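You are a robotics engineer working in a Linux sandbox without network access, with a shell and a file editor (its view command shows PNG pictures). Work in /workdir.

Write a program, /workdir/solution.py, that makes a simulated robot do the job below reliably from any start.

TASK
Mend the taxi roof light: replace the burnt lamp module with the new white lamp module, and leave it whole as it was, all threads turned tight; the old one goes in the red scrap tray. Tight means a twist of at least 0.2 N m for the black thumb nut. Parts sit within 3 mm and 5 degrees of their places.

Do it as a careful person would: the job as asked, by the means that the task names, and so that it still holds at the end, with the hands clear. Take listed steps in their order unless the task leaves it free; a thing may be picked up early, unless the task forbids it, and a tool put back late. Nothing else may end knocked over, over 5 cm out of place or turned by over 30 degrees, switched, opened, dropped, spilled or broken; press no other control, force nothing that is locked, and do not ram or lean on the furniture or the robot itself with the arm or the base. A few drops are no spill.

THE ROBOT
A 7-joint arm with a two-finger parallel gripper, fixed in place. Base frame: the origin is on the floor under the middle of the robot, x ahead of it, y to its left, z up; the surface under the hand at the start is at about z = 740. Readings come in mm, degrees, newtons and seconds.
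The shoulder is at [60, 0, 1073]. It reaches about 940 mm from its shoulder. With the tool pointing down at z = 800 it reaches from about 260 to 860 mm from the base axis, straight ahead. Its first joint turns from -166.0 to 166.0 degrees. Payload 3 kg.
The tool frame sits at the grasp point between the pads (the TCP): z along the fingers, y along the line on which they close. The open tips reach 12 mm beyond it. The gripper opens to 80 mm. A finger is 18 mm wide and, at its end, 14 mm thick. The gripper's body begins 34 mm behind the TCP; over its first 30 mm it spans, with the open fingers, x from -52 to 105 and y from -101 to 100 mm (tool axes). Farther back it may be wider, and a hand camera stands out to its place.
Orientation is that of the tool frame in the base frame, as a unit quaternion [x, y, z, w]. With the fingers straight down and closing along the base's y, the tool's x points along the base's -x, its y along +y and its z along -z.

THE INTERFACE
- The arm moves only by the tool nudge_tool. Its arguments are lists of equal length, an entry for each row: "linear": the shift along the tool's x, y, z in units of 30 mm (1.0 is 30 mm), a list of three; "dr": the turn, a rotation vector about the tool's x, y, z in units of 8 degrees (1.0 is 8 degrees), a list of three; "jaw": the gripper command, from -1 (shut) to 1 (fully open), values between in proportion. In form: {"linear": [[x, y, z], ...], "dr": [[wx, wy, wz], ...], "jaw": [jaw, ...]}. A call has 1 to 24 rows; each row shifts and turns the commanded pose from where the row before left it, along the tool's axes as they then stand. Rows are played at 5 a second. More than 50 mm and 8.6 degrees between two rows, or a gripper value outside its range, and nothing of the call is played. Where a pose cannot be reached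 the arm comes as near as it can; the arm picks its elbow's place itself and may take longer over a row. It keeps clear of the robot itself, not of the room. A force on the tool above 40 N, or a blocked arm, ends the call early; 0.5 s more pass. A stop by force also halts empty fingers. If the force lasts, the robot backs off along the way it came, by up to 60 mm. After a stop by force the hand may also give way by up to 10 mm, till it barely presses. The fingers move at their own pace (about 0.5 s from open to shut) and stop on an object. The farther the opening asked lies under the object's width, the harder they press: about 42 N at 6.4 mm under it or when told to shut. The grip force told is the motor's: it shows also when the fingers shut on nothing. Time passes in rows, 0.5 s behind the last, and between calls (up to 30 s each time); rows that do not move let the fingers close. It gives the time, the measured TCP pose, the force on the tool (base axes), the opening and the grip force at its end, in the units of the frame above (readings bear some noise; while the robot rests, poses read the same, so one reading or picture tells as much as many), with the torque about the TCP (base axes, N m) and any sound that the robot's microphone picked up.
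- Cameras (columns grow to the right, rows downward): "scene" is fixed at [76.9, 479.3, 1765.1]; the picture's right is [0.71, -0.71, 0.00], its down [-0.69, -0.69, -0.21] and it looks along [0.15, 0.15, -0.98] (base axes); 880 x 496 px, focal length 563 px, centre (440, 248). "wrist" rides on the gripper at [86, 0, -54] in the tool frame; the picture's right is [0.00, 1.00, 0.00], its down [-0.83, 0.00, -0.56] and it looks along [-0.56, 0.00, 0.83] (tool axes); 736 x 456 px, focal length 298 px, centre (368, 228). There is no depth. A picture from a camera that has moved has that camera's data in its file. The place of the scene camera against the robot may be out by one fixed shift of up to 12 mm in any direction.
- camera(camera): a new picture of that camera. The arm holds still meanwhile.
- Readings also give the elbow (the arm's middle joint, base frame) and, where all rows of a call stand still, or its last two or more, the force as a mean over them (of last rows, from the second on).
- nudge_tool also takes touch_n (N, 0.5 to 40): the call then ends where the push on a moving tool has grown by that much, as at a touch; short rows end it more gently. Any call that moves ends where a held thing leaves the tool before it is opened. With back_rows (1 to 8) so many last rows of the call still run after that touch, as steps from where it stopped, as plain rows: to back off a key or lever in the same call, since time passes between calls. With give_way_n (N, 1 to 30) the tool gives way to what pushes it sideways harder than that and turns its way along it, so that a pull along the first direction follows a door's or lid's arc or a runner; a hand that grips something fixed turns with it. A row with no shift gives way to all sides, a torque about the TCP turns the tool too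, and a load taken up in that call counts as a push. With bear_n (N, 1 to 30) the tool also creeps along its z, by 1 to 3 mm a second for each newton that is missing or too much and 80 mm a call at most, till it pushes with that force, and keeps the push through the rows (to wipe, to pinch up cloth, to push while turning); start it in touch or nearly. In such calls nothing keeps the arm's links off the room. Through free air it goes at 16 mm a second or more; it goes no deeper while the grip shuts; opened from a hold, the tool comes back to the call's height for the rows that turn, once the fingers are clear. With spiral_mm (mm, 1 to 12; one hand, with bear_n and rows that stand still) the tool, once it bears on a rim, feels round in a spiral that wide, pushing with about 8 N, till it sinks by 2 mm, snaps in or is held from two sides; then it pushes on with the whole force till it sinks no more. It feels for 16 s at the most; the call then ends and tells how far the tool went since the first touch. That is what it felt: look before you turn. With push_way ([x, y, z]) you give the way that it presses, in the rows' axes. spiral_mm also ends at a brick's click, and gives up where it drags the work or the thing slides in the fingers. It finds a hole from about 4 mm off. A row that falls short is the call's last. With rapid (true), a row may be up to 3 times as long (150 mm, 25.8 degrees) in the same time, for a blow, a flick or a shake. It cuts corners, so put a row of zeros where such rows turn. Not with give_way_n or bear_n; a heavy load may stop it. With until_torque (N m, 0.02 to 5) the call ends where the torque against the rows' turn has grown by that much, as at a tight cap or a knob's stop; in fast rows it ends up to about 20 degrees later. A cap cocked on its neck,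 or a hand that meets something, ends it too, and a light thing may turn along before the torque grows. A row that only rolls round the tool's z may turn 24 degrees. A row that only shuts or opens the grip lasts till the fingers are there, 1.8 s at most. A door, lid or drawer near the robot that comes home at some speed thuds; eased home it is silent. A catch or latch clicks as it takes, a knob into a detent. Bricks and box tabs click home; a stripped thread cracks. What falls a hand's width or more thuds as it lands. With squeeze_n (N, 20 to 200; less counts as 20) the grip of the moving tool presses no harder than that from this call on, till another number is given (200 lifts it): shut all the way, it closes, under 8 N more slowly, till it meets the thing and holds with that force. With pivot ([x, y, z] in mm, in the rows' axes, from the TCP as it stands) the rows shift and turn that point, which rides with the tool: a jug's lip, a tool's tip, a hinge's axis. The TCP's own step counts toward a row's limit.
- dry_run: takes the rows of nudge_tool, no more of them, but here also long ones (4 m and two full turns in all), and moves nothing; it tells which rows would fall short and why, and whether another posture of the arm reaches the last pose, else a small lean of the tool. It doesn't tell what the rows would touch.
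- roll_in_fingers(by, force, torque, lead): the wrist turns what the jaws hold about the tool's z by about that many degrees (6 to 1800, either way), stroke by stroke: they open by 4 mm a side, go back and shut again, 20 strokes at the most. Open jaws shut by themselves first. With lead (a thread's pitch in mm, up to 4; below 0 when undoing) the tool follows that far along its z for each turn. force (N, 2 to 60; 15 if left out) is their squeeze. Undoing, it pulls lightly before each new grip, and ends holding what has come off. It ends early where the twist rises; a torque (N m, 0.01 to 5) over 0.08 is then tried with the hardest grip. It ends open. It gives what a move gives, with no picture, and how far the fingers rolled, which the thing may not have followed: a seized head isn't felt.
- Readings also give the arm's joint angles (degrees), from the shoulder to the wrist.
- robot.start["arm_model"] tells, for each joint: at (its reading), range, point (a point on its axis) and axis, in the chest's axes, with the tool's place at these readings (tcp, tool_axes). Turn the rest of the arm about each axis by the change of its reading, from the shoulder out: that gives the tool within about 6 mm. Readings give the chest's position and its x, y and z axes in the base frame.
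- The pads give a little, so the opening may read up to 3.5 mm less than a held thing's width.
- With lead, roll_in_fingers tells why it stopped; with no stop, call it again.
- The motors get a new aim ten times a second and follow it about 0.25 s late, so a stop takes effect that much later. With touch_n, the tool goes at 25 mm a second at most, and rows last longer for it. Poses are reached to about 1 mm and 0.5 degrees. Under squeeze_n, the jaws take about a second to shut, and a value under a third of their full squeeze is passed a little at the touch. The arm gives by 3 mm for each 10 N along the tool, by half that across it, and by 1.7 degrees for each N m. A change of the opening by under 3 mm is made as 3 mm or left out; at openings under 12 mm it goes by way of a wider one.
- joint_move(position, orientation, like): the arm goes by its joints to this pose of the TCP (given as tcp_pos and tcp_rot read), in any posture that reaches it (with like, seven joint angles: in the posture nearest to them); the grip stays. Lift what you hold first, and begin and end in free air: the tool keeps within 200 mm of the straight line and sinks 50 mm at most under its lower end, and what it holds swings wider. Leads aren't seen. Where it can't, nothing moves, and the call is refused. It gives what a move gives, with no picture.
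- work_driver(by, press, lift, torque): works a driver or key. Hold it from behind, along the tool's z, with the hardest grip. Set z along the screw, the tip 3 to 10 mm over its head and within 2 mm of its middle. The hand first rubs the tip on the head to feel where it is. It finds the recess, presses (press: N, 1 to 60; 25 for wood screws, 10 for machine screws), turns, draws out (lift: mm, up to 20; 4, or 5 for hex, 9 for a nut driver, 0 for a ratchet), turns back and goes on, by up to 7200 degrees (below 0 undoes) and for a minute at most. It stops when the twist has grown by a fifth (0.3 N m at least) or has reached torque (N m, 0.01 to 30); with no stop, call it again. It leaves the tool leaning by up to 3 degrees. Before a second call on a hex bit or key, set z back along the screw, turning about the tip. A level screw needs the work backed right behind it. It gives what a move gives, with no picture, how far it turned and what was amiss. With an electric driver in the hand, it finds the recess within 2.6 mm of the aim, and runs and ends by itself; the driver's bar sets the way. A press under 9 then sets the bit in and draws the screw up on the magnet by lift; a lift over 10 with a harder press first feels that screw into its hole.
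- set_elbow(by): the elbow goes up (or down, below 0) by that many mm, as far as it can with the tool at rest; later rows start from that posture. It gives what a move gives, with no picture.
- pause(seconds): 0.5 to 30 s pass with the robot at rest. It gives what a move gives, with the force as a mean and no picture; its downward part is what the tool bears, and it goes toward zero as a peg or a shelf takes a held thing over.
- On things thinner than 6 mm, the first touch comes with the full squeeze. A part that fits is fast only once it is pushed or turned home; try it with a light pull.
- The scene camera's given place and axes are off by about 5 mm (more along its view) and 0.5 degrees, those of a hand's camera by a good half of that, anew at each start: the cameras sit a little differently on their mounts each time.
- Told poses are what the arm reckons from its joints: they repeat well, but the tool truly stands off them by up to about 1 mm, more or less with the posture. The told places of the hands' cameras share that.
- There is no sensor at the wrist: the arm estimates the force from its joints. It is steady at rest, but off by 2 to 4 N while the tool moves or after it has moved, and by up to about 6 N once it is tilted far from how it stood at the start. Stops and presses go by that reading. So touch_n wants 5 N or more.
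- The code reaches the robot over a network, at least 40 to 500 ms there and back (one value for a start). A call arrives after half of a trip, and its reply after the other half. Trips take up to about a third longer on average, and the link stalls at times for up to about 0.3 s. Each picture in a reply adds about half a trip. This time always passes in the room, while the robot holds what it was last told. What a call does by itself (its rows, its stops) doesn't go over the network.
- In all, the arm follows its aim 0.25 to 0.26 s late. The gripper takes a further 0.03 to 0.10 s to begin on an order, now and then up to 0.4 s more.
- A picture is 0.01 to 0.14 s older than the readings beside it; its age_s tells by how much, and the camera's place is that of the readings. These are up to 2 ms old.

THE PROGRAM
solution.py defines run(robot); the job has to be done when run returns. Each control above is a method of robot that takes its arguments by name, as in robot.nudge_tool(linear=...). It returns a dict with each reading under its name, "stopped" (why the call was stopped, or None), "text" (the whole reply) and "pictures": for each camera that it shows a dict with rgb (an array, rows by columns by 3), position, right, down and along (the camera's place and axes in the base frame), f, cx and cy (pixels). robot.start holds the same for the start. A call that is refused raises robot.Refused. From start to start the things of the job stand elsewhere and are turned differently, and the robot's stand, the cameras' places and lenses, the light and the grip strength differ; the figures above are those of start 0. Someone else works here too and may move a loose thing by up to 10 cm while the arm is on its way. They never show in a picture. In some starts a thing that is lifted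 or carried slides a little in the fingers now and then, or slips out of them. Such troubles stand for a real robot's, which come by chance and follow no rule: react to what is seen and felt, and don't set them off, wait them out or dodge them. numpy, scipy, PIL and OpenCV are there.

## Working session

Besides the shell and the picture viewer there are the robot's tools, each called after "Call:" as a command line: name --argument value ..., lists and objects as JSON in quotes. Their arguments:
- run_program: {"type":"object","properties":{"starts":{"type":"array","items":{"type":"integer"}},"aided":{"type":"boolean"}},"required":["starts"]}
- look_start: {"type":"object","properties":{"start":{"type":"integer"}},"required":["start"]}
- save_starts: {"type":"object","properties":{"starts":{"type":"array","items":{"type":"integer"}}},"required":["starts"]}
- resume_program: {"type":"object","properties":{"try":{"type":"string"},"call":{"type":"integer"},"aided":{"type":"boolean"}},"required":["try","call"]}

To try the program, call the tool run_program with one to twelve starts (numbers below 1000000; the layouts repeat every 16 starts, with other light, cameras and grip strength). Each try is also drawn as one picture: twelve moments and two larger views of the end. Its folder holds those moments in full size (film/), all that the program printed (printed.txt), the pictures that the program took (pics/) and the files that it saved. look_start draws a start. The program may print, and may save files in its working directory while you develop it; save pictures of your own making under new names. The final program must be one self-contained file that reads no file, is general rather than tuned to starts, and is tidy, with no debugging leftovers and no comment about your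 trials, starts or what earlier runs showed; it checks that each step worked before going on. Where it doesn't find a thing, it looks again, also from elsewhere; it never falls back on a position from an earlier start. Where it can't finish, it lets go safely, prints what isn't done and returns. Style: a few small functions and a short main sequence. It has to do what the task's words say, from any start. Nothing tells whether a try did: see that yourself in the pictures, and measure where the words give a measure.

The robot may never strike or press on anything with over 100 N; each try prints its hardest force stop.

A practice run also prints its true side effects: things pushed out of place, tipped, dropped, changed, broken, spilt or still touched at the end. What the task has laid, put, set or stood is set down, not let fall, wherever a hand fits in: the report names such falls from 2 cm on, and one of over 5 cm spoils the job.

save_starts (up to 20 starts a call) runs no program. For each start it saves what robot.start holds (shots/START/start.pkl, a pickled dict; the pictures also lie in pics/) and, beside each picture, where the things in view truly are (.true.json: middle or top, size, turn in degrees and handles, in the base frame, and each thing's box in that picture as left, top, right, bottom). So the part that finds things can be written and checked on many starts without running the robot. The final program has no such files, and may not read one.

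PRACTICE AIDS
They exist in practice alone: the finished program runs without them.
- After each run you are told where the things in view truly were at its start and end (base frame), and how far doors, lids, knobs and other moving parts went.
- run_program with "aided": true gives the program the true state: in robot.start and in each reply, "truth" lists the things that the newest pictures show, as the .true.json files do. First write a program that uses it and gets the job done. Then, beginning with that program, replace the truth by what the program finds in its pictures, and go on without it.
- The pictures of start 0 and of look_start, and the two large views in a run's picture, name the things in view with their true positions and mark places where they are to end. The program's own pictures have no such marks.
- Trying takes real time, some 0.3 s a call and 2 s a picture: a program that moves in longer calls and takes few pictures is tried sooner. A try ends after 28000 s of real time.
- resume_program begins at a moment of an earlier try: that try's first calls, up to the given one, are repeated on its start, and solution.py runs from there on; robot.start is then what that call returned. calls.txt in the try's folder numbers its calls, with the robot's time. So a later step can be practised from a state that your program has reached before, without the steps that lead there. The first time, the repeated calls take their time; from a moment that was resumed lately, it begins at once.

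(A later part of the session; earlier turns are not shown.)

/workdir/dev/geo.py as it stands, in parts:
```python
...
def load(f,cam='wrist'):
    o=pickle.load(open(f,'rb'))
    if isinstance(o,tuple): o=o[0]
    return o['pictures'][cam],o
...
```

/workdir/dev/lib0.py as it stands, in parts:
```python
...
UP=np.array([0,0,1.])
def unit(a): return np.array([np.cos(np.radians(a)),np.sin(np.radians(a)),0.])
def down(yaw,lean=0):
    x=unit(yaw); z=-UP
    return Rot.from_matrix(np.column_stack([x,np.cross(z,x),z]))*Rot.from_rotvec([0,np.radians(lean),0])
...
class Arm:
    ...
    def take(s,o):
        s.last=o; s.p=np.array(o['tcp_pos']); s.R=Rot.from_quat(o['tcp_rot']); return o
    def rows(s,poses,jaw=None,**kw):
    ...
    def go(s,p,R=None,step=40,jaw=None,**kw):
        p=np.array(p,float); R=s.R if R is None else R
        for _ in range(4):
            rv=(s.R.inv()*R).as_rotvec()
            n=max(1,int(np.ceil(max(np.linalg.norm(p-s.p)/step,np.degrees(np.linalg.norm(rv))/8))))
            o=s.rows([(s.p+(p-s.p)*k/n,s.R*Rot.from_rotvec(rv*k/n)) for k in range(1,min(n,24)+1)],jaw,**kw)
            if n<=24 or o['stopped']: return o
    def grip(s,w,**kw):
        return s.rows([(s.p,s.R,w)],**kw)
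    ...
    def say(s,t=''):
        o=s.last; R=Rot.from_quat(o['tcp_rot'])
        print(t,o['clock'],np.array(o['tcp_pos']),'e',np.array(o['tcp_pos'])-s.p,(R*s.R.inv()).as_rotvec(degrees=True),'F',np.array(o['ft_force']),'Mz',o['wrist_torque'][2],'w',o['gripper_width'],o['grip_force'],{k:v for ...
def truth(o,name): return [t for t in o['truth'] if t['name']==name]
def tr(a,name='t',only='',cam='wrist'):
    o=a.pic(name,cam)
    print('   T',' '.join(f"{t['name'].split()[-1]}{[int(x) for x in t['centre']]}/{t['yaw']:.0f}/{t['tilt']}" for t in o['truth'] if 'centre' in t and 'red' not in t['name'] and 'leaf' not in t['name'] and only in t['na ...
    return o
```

View /workdir/dev/m.png

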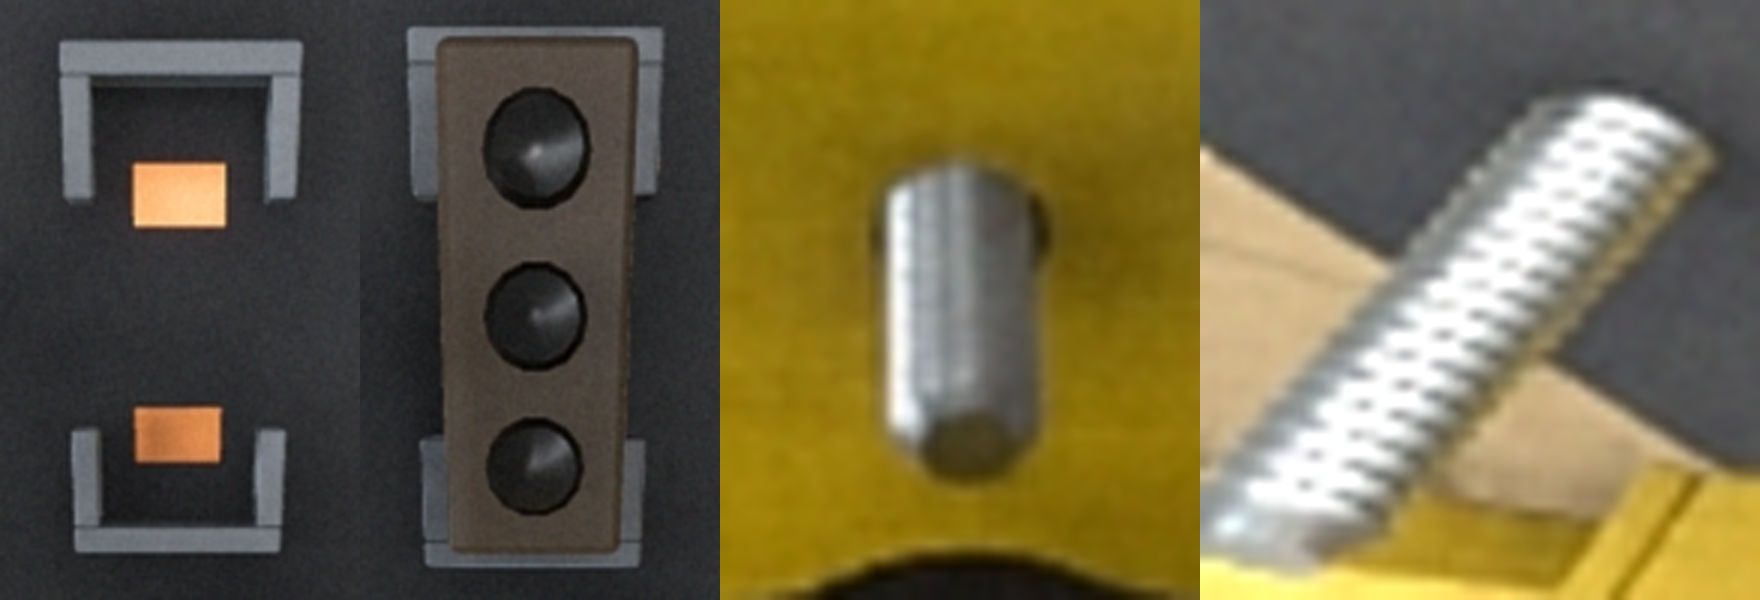

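```bash
cd /workdir; sed -i "s/^STD={/STD={'stops so far','mean force',/" dev/lib0.py; cat > dev/e7.py <<'E'
def settle(a,p,R):
    a.go(p,R)
    for _ in range(3):
        e=p-np.array(a.last['tcp_pos'])
        if np.linalg.norm(e[:2])<0.3: break
        a.go(a.p+e*[1,1,0])
def run(robot):
    a=Arm(robot)
    c=np.array([234.8,589.6,0]); y=4.6; u=unit(y); v=unit(y+90); yaw=y+180
    for du,dv,dy in ((0,0,0),(1,0,0),(0,1.5,0),(0,0,0.6),(2.5,1,0),(0,0,1.2),(0,0,0)):
        q=c+u*du+v*dv
        settle(a,q+UP*830,down(yaw+dy)); a.say(f'{du},{dv},{dy}')
        a.go(a.p-UP*12,step=2); a.say('  12')
        a.go(a.p-UP*3,step=2); a.say('  15')
        if a.last['tcp_pos'][2]-a.p[2]>1.5:
            o=a.rows([(a.p,a.R)]*2,bear_n=8,spiral_mm=4); a.say('  sp')
        else:
            a.go(a.p-UP*11,step=2); a.say('  26')
        tr(a,only='hood')
        a.go(a.p+UP*(832-a.p[2]),step=4)
    h=np.array([330,724,0])
    a.go(c+UP*860); a.go(h+UP*860,down(163)); a.go(h+UP*800); a.go(h+UP*790,step=2); a.say('hood down'); a.grip(70); a.go(h+UP*860)
    o=tr(a); c=np.array(truth(o,'burnt lamp module')[0]['centre'])*[1,1,0]
    a.go(c+UP*860,down(yaw),jaw=-0.2); a.go(c+UP*790); a.go(c+UP*773,step=5); a.grip(0); a.say('grip')
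    c=np.array(a.last['tcp_pos'])*[1,1,0]
    for du,dv,dy in ((0,0,0),(0.8,0,0),(0,0.8,0),(0,0,2),(2,1,0),(0,0,0)):
        a.go(a.p+UP*(786-a.p[2]),step=2); a.say('pull')
        q=c+u*du+v*dv
        settle(a,q+UP*782,down(yaw+dy)); a.say(f'{du},{dv},{dy}')
        a.go(a.p-UP*9,step=2); a.say('  9')
        if a.last['tcp_pos'][2]>775.5:
            o=a.rows([(a.p,a.R)]*2,bear_n=25,spiral_mm=3); a.say('  sp')
        else:
            for k in range(3): a.go(a.p-UP*3,step=2); a.say('  push')
        tr(a,only='burnt')
    a.grip(34); a.go(c+UP*860); tr(a)
E
cat dev/lib0.py dev/e7.py > solution.py
```

```text
(no output)
```

Call:
resume_program --try "006_start6" --call 156 --aided true

```text
start 6: the program ran to its end; ended at 616 s after 109 calls; force stops 0; side effects: none; picture: runs/008_start6/film.png
truly, at the start (base frame, mm): roof light base middle [234.0, 590.0, 756.0], turned 5.0 degrees; yellow taxi hood middle [234.0, 590.0, 789.0], turned 5.0 degrees; white lamp module middle [147.0, 758.0, 747.0], turned -75.0 degrees; black thumb nut middle [97.0, 579.0, 767.0], turned 5.0 degrees; black thumb nut middle [372.0, 601.0, 767.0], turned 5.0 degrees; red scrap tray top [527.0, 387.0, 744.0], turned -15.0 degrees
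truly, at the end (base frame, mm): roof light base middle [231.0, 583.0, 756.0], turned 6.0 degrees; yellow taxi hood middle [330.0, 725.0, 775.0], turned -18.0 degrees; white lamp module middle [168.0, 576.0, 762.0], turned 6.0 degrees; white lamp module middle [147.0, 758.0, 747.0], turned -75.0 degrees; white lamp module middle [295.0, 590.0, 762.0], turned 6.0 degrees; black thumb nut middle [380.0, 450.0, 748.0], turned 163.0 degrees; burnt lamp module middle [229.0, 590.0, 766.0], turned 5.0 degrees; red scrap tray top [527.0, 387.0, 744.0], turned -15.0 degrees; red scrap tray middle [527.0, 387.0, 757.0], turned -15.0 degrees; roof light leaflet middle [601.0, 713.0, 873.0], turned -44.0 degrees
7 785.6] e [ 0.2 -0.5 -0.4] [ 0.1  0.  -0. ] F [-2.5  0.7  0.7] Mz -0.02 w 17.1 38.8 {'heard': 'pop'}
0,0.8,0 532.0 [231.9 590.1 781.5] e [ 0.2 -0.5 -0.5] [-0.1  0.1  0.2] F [-1.7 -0.1  0.6] Mz -0.1 w 17.1 38.7 
  9 533.8 [231.8 591.2 778. ] e [0.1 0.6 5. ] [0.2 0.4 0.3] F [-3.5 -2.4 10.9] Mz -0.02 w 17.1 38.9 
  sp 539.0 [230.8 588.8 772.8] e [0. 0. 0.] [0. 0. 0.] F [-1.9 -1.4  2.2] Mz -0.12 w 17.1 39.1 {'stopped': 'stopped in row 2: it sank and bears again, or is held from two sides; the commanded pose is now the measured one', 'the tool went since the first touch': [-1.3, -2.4, -5.2], 'heard': 'snap', 'stopped in row 2': 'it sank and bears again, or is held from two sides; the commanded pose is now the measured one'}
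   T module[231, 589, 762]/4/0
pull 541.5 [230.6 589.5 785.8] e [-0.2  0.7 -0.2] [ 0.  -0.1  0. ] F [-2.4  0.   0.2] Mz -0.02 w 17.1 39.5 {'heard': 'pop'}
0,0,2 545.4 [231.4 589.9 781.7] e [-0.6  0.7 -0.3] [0.1 0.  0.1] F [-1.8 -0.6 -1.5] Mz 0.09 w 17.1 39.2 
  9 547.2 [231.7 590.6 777.7] e [-0.3  1.4  4.7] [ 0.1 -0.5 -0.2] F [-1.5 -3.1 10.7] Mz 0.08 w 17.1 39.2 
  sp 564.1 [234.2 583.5 776.4] e [0. 0. 0.] [0. 0. 0.] F [ 3.  -1.6  6.4] Mz -0.01 w 17.1 39.1 {'the tool went since the first touch': [2.5, -7.2, -1.2]}
   T module[235, 584, 766]/9/3
pull 566.3 [231.  583.3 782.4] e [-3.2 -0.2 -3.6] [-0.5  0.2 -0.5] F [-0.3  1.1 -0.1] Mz -0.06 w 17.1 38.9 
2,1,0 568.2 [233.7 590.4 778.2] e [-2.3 -0.9 -3.8] [-0.5  0.3 -0.4] F [-1.  -2.4  0. ] Mz -0.03 w 17.1 38.8 
  9 570.0 [234.  591.4 777.2] e [-2.   0.1  4.2] [-0.1  0.6 -0.6] F [-0.3 -5.8 15.4] Mz 0.0 w 17.1 39.1 
  sp 586.9 [232.2 593.6 776. ] e [0. 0. 0.] [0. 0. 0.] F [-1.5 -0.4  7. ] Mz -0.01 w 17.1 38.9 {'the tool went since the first touch': [-1.6, 2.3, -1.3]}
   T module[233, 594, 766]/3/0
pull 589.1 [232.8 592.7 782.2] e [ 0.6 -0.9 -3.8] [-0.1 -0.1  1. ] F [-2.4  1.4 -2. ] Mz 0.09 w 17.1 39.6 
0,0,0 593.0 [231.9 589.7 778.5] e [ 0.5 -0.8 -3.5] [-0.1 -0.2  1.2] F [-2.2  0.   0.1] Mz -0.2 w 17.1 38.8 
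  9 594.8 [232.2 590.6 776. ] e [0.8 0.1 3. ] [0.1 0.2 1.2] F [-3.1 -3.  12.4] Mz -0.07 w 17.1 39.1 
  sp 611.7 [229.7 589.1 775.3] e [0. 0. 0.] [0. 0. 0.] F [-0.1 -3.8  8.6] Mz -0.11 w 17.1 39.3 {'the tool went since the first touch': [-2.6, -1.4, -0.9]}
   T module[230, 590, 767]/5/0
   T base[231, 583, 756]/6/0 hood[330, 725, 775]/-18/0 module[168, 576, 762]/6/0 module[147, 758, 747]/-75/0 module[295, 590, 762]/6/0 nut[21, 680, 748]/132/0 nut[380, 450, 748]/163/0 module[229, 590, 766]/5/0
```

```bash
cd /workdir/runs/008*; head -c -2900 printed.txt | sed -E 's/ Mz [-0-9.]+ w [0-9.]+ [0-9.]+//' | cut -c1-260
```

```text
0,0,0 417.1 [234.7 589.4 829.9] e [-0.4 -0.8 -0.1] [-0.1  0.1 -0. ] F [-1.4  0.6 -2.5] 
  12 419.1 [235.  589.9 818.2] e [-0.1 -0.3  0.2] [-0.1  0.1 -0. ] F [-0.8  0.3 -0.6] 
  15 420.3 [234.9 589.8 815.2] e [-0.2 -0.4  0.2] [-0.1  0.1 -0. ] F [-0.5  1.  -0.6] 
  26 422.2 [235.3 590.4 805.9] e [0.2 0.2 1.9] [-0.1 -0.  -0. ] F [-0.1 -2.2  3.9] 
   T hood[235, 591, 789]/4/0
1,0,0 428.6 [235.7 589.3 829.9] e [ 0.2 -0.  -0.1] [-0.1  0.1 -0. ] F [-1.5 -0.1 -1.8] 
  12 430.6 [235.7 589.5 817.5] e [ 0.2  0.2 -0.5] [-0.1  0.1 -0. ] F [-1.9  1.  -1. ] 
  15 431.8 [235.7 589.4 814.8] e [ 0.2  0.1 -0.2] [-0.1  0.1 -0. ] F [-1.7  0.3 -0.1] 
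  26 433.8 [235.6 589.6 806. ] e [0.1 0.3 2. ] [-0.1 -0.  -0. ] F [-1.6 -0.7  1.9] 
   T hood[235, 590, 789]/5/0
0,1.5,0 437.3 [234.9 591.  830.7] e [ 0.2 -0.1  0.7] [-0.1 -0.  -0. ] F [ 0.9  0.7 -3. ] 
  12 439.2 [235.3 590.7 818. ] e [ 0.6 -0.4  0. ] [-0.5  0.1 -0.1] F [-1.5 -3.8 -1.4] 
  15 440.4 [235.  590.6 814.7] e [ 0.3 -0.5 -0.3] [-0.5  0.1 -0.1] F [-0.8 -4.2 -0.7] 
  26 442.4 [234.8 590.5 806.1] e [ 0.1 -0.6  2.1] [-0.2 -0.  -0.1] F [-1.8 -7.3  4.3] 
   T hood[235, 591, 789]/4/0
0,0,0.6 448.8 [234.4 589.6 830.3] e [-0.1 -0.3  0.3] [-0.1  0.1 -0. ] F [-1.4  1.  -0.9] 
  12 450.7 [234.8 589.9 818.8] e [ 0.3 -0.   0.8] [-0.1  0.1 -0.3] F [-1.9  0.6 -2.2] 
  15 451.9 [234.8 589.5 815.1] e [ 0.3 -0.4  0.1] [-0.1  0.1 -0.3] F [-1.2 -1.  -3. ] 
  26 453.9 [235.2 589.7 806.2] e [ 0.7 -0.2  2.2] [-0.1 -0.  -0.3] F [-1.1 -1.8  3. ] 
   T hood[235, 590, 789]/5/0
2.5,1,0 457.4 [237.4 590.6 830.4] e [ 0.2 -0.2  0.4] [-0.1 -0.   0.2] F [-1.5  0.3 -0.4] 
  12 459.4 [237.7 591.3 823.9] e [0.5 0.5 5.9] [0.1 0.  0.2] F [-0.3 -0.7  9.9] 
  15 460.5 [237.7 591.5 823.9] e [0.5 0.7 8.9] [ 0.  -0.1  0.2] F [-1.7 -3.1 15.9] 
  sp 466.4 [234.7 589.4 806.8] e [0. 0. 0.] [0. 0. 0.] F [-2.  -0.7 -0.4] {'stopped': 'stopped in row 2: it sank and bears again, or is held from two sides; the commanded pose is now the measured one', 'the tool went since the first touch': [-3.1, -2.3, -17.3]
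   T hood[235, 590, 789]/4/1
0,0,1.2 472.8 [235.8 589.6 830.3] e [0.2 0.3 0.3] [ 0.2  0.  -0.2] F [-0.6  0.2 -1.1] 
  12 474.7 [236.1 590.  824.2] e [0.5 0.7 6.2] [ 0.5 -0.1 -0.3] F [-0.3 -2.1 12.2] 
  15 475.9 [236.1 590.2 824.2] e [0.5 0.9 9.2] [ 0.2 -0.2 -0.2] F [-1.2 -4.5 17.9] 
  sp 481.0 [234.  589.2 808.1] e [0. 0. 0.] [0. 0. 0.] F [-2.7 -2.6  0.1] {'stopped': 'stopped in row 2: it sank and bears again, or is held from two sides; the commanded pose is now the measured one', 'the tool went since the first touch': [-2.0, -1.3, -16.4]
   T hood[235, 590, 790]/4/1
0,0,0 486.2 [234.8 589.6 829.4] e [ 3.7 -0.6 -0.6] [ 0.  -0.2 -0.1] F [ 5.8  1.3 -3. ] 
  12 488.2 [233.4 590.5 818.8] e [2.3 0.3 0.8] [-0.   0.1 -0. ] F [ 1.6 -1.7 -1.9] 
  15 489.3 [233.1 590.3 815.5] e [2.  0.1 0.5] [ 0.  -0.  -0.1] F [ 2.3 -0.7  0. ] 
  26 491.3 [231.6 589.7 808. ] e [ 0.5 -0.5  4. ] [ 0.3 -0.1 -0. ] F [ 1.6 -4.1  8.6] 
   T hood[232, 590, 789]/5/1
hood down 499.7 [329.9 725.  795. ] e [-0.1  1.   5. ] [0.8 0.6 0.1] F [-1.3 -2.   9.2] 
   T base[232, 590, 756]/4/0 hood[330, 725, 775]/-18/0 module[147, 758, 747]/-75/0 module[296, 595, 762]/4/0 nut[21, 680, 748]/132/0 nut[380, 450, 748]/163/0 module[232, 590, 762]/4/0
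grip 509.2 [231.9 589.5 773.3] e [-0.1 -0.5  0.3] [ 0.1  0.5 -0. ] F [-0.3 -2.   0.3] 
pull 511.3 [231.8 590.1 786.2] e [-0.2  0.1  0.2] [ 0.1  0.5 -0. ] F [-0.5  0.5 -1.4] {'heard': 'pop'}
0,0,0 512.3 [231.9 589.3 782.4] e [ 0.  -0.2  0.4] [ 0.1  0.5 -0. ] F [-0.4  0.8 -0.2] 
  9 514.1 [231.7 589.6 774.4] e [-0.2  0.1  1.4] [ 0.2  0.5 -0. ] F [0.5 0.3 2.2] 
  push 515.2 [231.6 590.  774.3] e [-0.3  0.5  4.3] [ 0.3  0.4 -0. ] F [ 1.4 -0.7  8.4] 
  push 516.4 [231.8 589.8 773.1] e [-0.1  0.3  6.1] [ 0.3  0.4 -0. ] F [ 0.4 -4.2 13.2] {'heard': 'snap'}
  push 517.5 [231.8 589.8 773.1] e [-0.1  0.3  9.1] [ 0.2  0.5 -0. ] F [-2.2 -6.8 20.1] 
   T module[232, 590, 762]/4/0
pull 520.9 [231.9 589.4 785.8] e [ 0.  -0.1 -0.2] [ 0.2  0.5 -0. ] F [-3.1 -0.1 -0.2] {'heard': 'pop'}
0.8,0,0 521.9 [232.6 589.7 781.9] e [-0.1  0.1 -0.1] [ 0.2  0.5 -0. ] F [-2.3 -0.9  0.6] 
  9 523.6 [232.4 590.5 778. ] e [-0.3  0.9  5. ] [0.4 0.4 0.1] F [-1.7  0.2  8.6] 
  sp 527.5 [231.2 589.2 773.1] e [0. 0. 0.] [0. 0. 0.] F [-1.1 -0.6 -0
```

```bash
cd /workdir; grep -E " 19[0-3]\.[0-9] s" runs/006_start6/calls.txt; cat > dev/e8.py <<'E'
def strokes(a,n,yaw,k,count,sgn,amp=21):
    while k<count:
        p=n+UP*(786.5-min(6,0.1*k))
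        rows=[]
        for j in range(4):
            rows+=[(a.p,down(yaw)),(a.p,down(yaw-amp*sgn)),(a.p,down(yaw-amp*sgn),24),(a.p,down(yaw)),(a.p,down(yaw+amp*sgn)),(a.p,down(yaw+amp*sgn),33)]
            k+=1
        a.rows(rows); a.go(p)
        if k%16==8: a.say(k); tr(a,only='nut')
def run(robot):
    a=Arm(robot)
    c=np.array([234.4,590,0]); y=4.6; u=unit(y); yaw=y+180; n=np.array([97.2,578.8,0])
    a.go(n+UP*797,down(yaw)); a.go(n+UP*785,step=2); a.say('on'); tr(a,only='nut')
    a.grip(33)
    for d in (30,34,38,42,46):
        a.go(n+UP*781,down(yaw+d)); a.say(d)
        if np.linalg.norm(a.last['ft_force'])>5: break
    tr(a,only='base')
    a.go(n+UP*786.5,down(yaw))
    strokes(a,n,yaw,0,56,-1)
    for k in range(16):
        a.go(n+UP*781,down(yaw+18))
        o=a.take(robot.roll_in_fingers(by=36,lead=1,torque=0.3)); a.say(k); tr(a,only='nut')
        if o['stopped']: break
    tr(a)
    a.go(n+UP*781,down(yaw+20)); a.grip(0); a.say()
    for d in range(18,-22,-4):
        a.go(a.p,down(yaw+d)); a.say(d); tr(a,only='b')
    a.grip(34)
E
cat dev/lib0.py dev/e8.py > solution.py
```

```text
64 190.1 s nudge_tool
65 190.3 s camera
66 191.6 s nudge_tool
67 191.9 s camera
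68 193.6 s nudge_tool
```

Call:
resume_program --try "006_start6" --call 64 --aided true

```text
start 6: the program ran to its end; ended at 414 s after 82 calls; force stops 0; side effects: none; picture: runs/009_start6/film.png
truly, at the start (base frame, mm): roof light base middle [234.0, 590.0, 756.0], turned 5.0 degrees; yellow taxi hood middle [234.0, 590.0, 789.0], turned 5.0 degrees; white lamp module middle [147.0, 758.0, 747.0], turned -75.0 degrees; black thumb nut middle [97.0, 579.0, 767.0], turned 5.0 degrees; black thumb nut middle [372.0, 601.0, 767.0], turned 5.0 degrees; red scrap tray top [527.0, 387.0, 744.0], turned -15.0 degrees
truly, at the end (base frame, mm): roof light base middle [234.0, 590.0, 756.0], turned 5.0 degrees; yellow taxi hood middle [234.0, 590.0, 789.0], turned 5.0 degrees; white lamp module middle [147.0, 758.0, 747.0], turned -75.0 degrees; black thumb nut middle [96.0, 579.0, 767.0], turned 100.0 degrees; black thumb nut middle [371.0, 601.0, 767.0], turned 5.0 degrees; red scrap tray top [527.0, 387.0, 744.0], turned -15.0 degrees
7]/150/0 nut[371, 601, 767]/5/0
4 381.2 [ 97.3 578.2 780.8] e [0. 0. 0.] [0. 0. 0.] F [-2.3  0.2 -0.3] Mz 0.15 w 42.3 0.0 {'fingers rolled': 36.0, 'strokes': 1}
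   T nut[96, 579, 767]/130/0 nut[371, 601, 767]/5/0
5 395.3 [ 97.6 578.5 781. ] e [0. 0. 0.] [0. 0. 0.] F [-1.7  0.8 -1.3] Mz -0.13 w 41.2 0.1 {'stopped': 'the twist at the wrist rose to the torque asked for', 'fingers rolled': 2.0, 'strokes': 2}
   T nut[96, 578, 767]/117/0 nut[371, 601, 767]/5/0
   T base[234, 590, 756]/5/0 hood[234, 590, 789]/5/0 module[147, 758, 747]/-75/0 nut[96, 578, 767]/117/0 nut[371, 601, 767]/5/0
 398.4 [ 97.7 578.5 781.1] e [ 0.5 -0.3  0.1] [ 0.  -0.2  0.2] F [-1.7  0.1 -1.7] Mz 0.12 w 27.0 38.9 
18 399.4 [ 97.6 578.5 781. ] e [ 0.4 -0.3  0. ] [ 0.  -0.2  0.6] F [-0.9 -1.3 -0.1] Mz 0.22 w 26.8 38.9 
   T base[234, 590, 756]/5/0 nut[96, 578, 767]/117/0 nut[371, 601, 767]/5/0
14 400.8 [ 97.7 578.4 781. ] e [ 0.5 -0.4  0. ] [ 0.  -0.1  0.4] F [ 0.1 -1.7 -4. ] Mz 0.19 w 26.7 39.3 
   T base[234, 590, 756]/5/0 nut[96, 578, 767]/117/0 nut[371, 601, 767]/5/0
10 402.1 [ 97.7 578.3 781. ] e [ 0.5 -0.5  0. ] [ 0.  -0.1  0.3] F [-0.4  2.  -2.6] Mz 0.1 w 26.2 38.5 
   T base[234, 590, 756]/5/0 nut[96, 578, 767]/117/0 nut[371, 601, 767]/5/0
6 403.5 [ 98.3 578.3 781.1] e [ 1.1 -0.5  0.1] [-0.2 -0.1  0.4] F [ 0.5 -2.6 -1.2] Mz 0.23 w 26.1 39.1 
   T base[234, 590, 756]/5/0 nut[96, 578, 767]/117/0 nut[371, 601, 767]/5/0
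2 404.9 [ 97.9 578.2 781.1] e [ 0.7 -0.6  0.1] [-0.2 -0.1  0.5] F [ 2.8 -2.   1. ] Mz 0.47 w 25.9 38.9 
   T base[234, 590, 756]/5/0 nut[96, 578, 767]/115/0 nut[371, 601, 767]/5/0
-2 406.2 [ 97.9 578.4 781.1] e [ 0.7 -0.4  0.1] [-0.2 -0.1  1. ] F [-0.2 -1.   1.3] Mz 0.43 w 25.9 39.4 
   T base[234, 590, 756]/5/0 nut[96, 578, 767]/112/0 nut[371, 601, 767]/5/0
-6 407.6 [ 97.9 578.4 781.1] e [ 0.7 -0.4  0.1] [-0.2  0.   0.9] F [ 0.1 -2.2  0.1] Mz 0.4 w 25.9 38.3 
   T base[234, 590, 756]/5/0 nut[96, 579, 767]/109/0 nut[371, 601, 767]/5/0
-10 409.0 [ 97.7 578.6 780.8] e [ 0.5 -0.2 -0.2] [-0.2 -0.1  1. ] F [-2.2 -0.3 -0.4] Mz 0.42 w 25.9 39.2 
   T base[234, 590, 756]/5/0 nut[96, 579, 767]/106/0 nut[371, 601, 767]/5/0
-14 410.3 [ 97.8 578.5 780.8] e [ 0.6 -0.3 -0.2] [-0.1  0.   1. ] F [-1.4  0.2  0.3] Mz 0.48 w 26.1 38.8 
   T base[234, 590, 756]/5/0 nut[96, 579, 767]/102/0 nut[371, 601, 767]/5/0
-18 411.7 [ 97.5 578.5 780.8] e [ 0.3 -0.3 -0.2] [-0.1  0.   1.4] F [ 0.7 -1.3 -0.7] Mz 0.68 w 26.2 38.8 
   T base[234, 590, 756]/5/0 nut[96, 579, 767]/100/0 nut[371, 601, 767]/5/0
```

```bash
cd /workdir/runs/009*; head -c -2900 printed.txt | sed -E 's/ e \[[^]]*\] \[[^]]*\]//; s/nut.372, 601, 767..5.0//' | cut -c1-260
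```

```text
on 193.0 [ 96.9 579.4 786.5] F [-1.7 -0.1  3.1] Mz 0.09 w 27.0 39.3 
   T nut[96, 580, 773]/132/0 nut[372, 601, 767]/4/0
30 196.1 [ 97.4 578.9 781.2] F [-0.9  0.2  0. ] Mz -0.03 w 33.0 0.1 
34 197.1 [ 96.3 577.9 780.9] F [-5.3 -3.7  0.8] Mz -0.25 w 33.0 0.1 
   T base[234, 590, 756]/4/0
8 219.5 [ 97.3 579.5 786.9] F [-0.4 -0.7 -0.4] Mz -0.09 w 33.3 0.0 
   T nut[97, 579, 773]/-153/0 
24 258.7 [ 97.5 578.8 785.3] F [-1.1 -0.6  2.4] Mz -0.04 w 33.4 0.1 
   T nut[96, 579, 771]/-6/0 
40 299.8 [ 97.6 578.9 783.4] F [-1.6  0.4 -1. ] Mz -0.1 w 33.3 0.1 
   T nut[96, 579, 769]/141/0 nut[371, 601, 767]/5/0
56 341.1 [ 97.7 579.5 782.4] F [-1.5  1.   0.8] Mz 0.16 w 33.1 0.0 
   T nut[96, 579, 768]/-66/0 nut[371, 601, 767]/5/0
0 348.9 [ 97.7 578.1 781.4] F [-2.2  0.9  1. ] Mz 0.08 w 42.3 0.0 {'fingers rolled': 36.0, 'strokes': 1}
   T nut[96, 579, 768]/-102/0 nut[371, 601, 767]/5/0
1 356.8 [ 96.8 578.8 780.6] F [-1.3 -0.1 -1.1] Mz 0.03 w 42.3 0.1 {'fingers rolled': 36.0,
```

Call:
save_starts --starts '[16,17,18,19,20,21,22,23,24,25,26,27,28,29,30,31,32,33,34,35]'

```text
shots/16: start.pkl, pics/000_scene.true.json, pics/000_wrist.true.json
shots/17: start.pkl, pics/000_scene.true.json, pics/000_wrist.true.json
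shots/18: start.pkl, pics/000_scene.true.json, pics/000_wrist.true.json
shots/19: start.pkl, pics/000_scene.true.json, pics/000_wrist.true.json
shots/20: start.pkl, pics/000_scene.true.json, pics/000_wrist.true.json
shots/21: start.pkl, pics/000_scene.true.json, pics/000_wrist.true.json
shots/22: start.pkl, pics/000_scene.true.json, pics/000_wrist.true.json
shots/23: start.pkl, pics/000_scene.true.json, pics/000_wrist.true.json
shots/24: start.pkl, pics/000_scene.true.json, pics/000_wrist.true.json
shots/25: start.pkl, pics/000_scene.true.json, pics/000_wrist.true.json
shots/26: start.pkl, pics/000_scene.true.json, pics/000_wrist.true.json
shots/27: start.pkl, pics/000_scene.true.json, pics/000_wrist.true.json
shots/28: start.pkl, pics/000_scene.true.json, pics/000_wrist.true.json
shots/29: start.pkl, pics/000_scene.true.json, pics/000_wrist.true.json
shots/30: start.pkl, pics/000_scene.true.json, pics/000_wrist.true.json
shots/31: start.pkl, pics/000_scene.true.json, pics/000_wrist.true.json
shots/32: start.pkl, pics/000_scene.true.json, pics/000_wrist.true.json
shots/33: start.pkl, pics/000_scene.true.json, pics/000_wrist.true.json
shots/34: start.pkl, pics/000_scene.true.json, pics/000_wrist.true.json
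shots/35: start.pkl, pics/000_scene.true.json, pics/000_wrist.true.json
```

```bash
cd /workdir; cat > dev/col.py <<'E'
import pickle,numpy as np,cv2
np.set_printoptions(precision=2,suppress=True,linewidth=200)
def classes(rgb):
    f=cv2.GaussianBlur(rgb.astype(np.float32),(0,0),0.8)+1
    g,b=f[...,1]/f[...,0],f[...,2]/f[...,0]
    tan=(g>0.76)&(g<0.98)&(b>0.45)&(g-b>0.14)&(f[...,0]>70)
    ref=np.median(f[tan],axis=0)
    n=f/ref; g,b,v=n[...,1]/n[...,0],n[...,2]/n[...,1],n[...,1]
    out=np.zeros_like(rgb)+np.uint8([60,0,90])
    out[(abs(g-1)<0.1)&(b>0.78)&(b<1.14)&(v>0.4)]=(0,130,0)
    out[(b>1.14)&(g>0.9)&(v>0.85)]=(255,255,255)
    out[(b>0.95)&(g>0.9)&(v<0.55)]=(0,0,0)
    out[(b<0.62)&(g>0.8)&(v>0.25)]=(255,255,0)
    out[(g<0.68)&(n[...,0]>0.3)]=(255,0,0)
    return out,ref
if __name__=='__main__':
    T=[];R=[]
    for s in range(36):
        d=pickle.load(open(f'shots/{s}/start.pkl','rb'))
        for cam in ('scene','wrist'):
            o,ref=classes(d['pictures'][cam]['rgb']); R.append([ref[0],ref[1]/ref[0],ref[2]/ref[0]])
            if cam=='scene': T.append(cv2.resize(o[:,:,::-1],(352,198),interpolation=cv2.INTER_AREA))
    R=np.array(R); print(R[::2].min(0),R[::2].max(0),R[1::2].min(0),R[1::2].max(0))
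    cv2.imwrite('dev/m.png',np.vstack([np.hstack(T[k:k+5]) for k in range(0,35,5)]))
E
python3 dev/col.py; python3 - <<'E'
import json
for s in (0,16,32,1,17,33):
    print(s,[(t.get('centre') or t.get('top'),t['yaw']) for t in json.load(open(f'/workdir/shots/{s}/pics/000_scene.true.json'))['things'][:3]],json.load(open(f'/workdir/shots/{s}/pics/000_scene.json'))['position'])
E
```

```text
[136.53   0.83   0.61] [193.92   0.92   0.73] [117.31   0.83   0.6 ] [209.58   0.97   0.78]
0 [([207.0, 703.0, 756.0], -93.0), ([207.0, 703.0, 789.0], -93.0), ([1.0, 820.0, 747.0], -173.0)] [76.9, 479.3, 1765.1]
16 [([207.0, 703.0, 756.0], -93.0), ([207.0, 703.0, 789.0], -93.0), ([1.0, 820.0, 747.0], -173.0)] [130.7, 537.4, 1780.1]
32 [([208.0, 703.0, 756.0], -93.0), ([208.0, 703.0, 789.0], -93.0), ([1.0, 820.0, 747.0], -173.0)] [8.6, 529.3, 1758.8]
1 [([290.0, 710.0, 756.0], -19.0), ([290.0, 710.0, 789.0], -19.0), ([70.0, 694.0, 747.0], 172.0)] [-18.9, 609.9, 2053.2]
17 [([290.0, 710.0, 756.0], -19.0), ([290.0, 710.0, 789.0], -19.0), ([69.0, 694.0, 747.0], 173.0)] [61.0, 329.5, 2062.5]
33 [([290.0, 710.0, 756.0], -19.0), ([290.0, 710.0, 789.0], -19.0), ([69.0, 694.0, 747.0], 173.0)] [-24.4, 696.7, 1743.3]
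```

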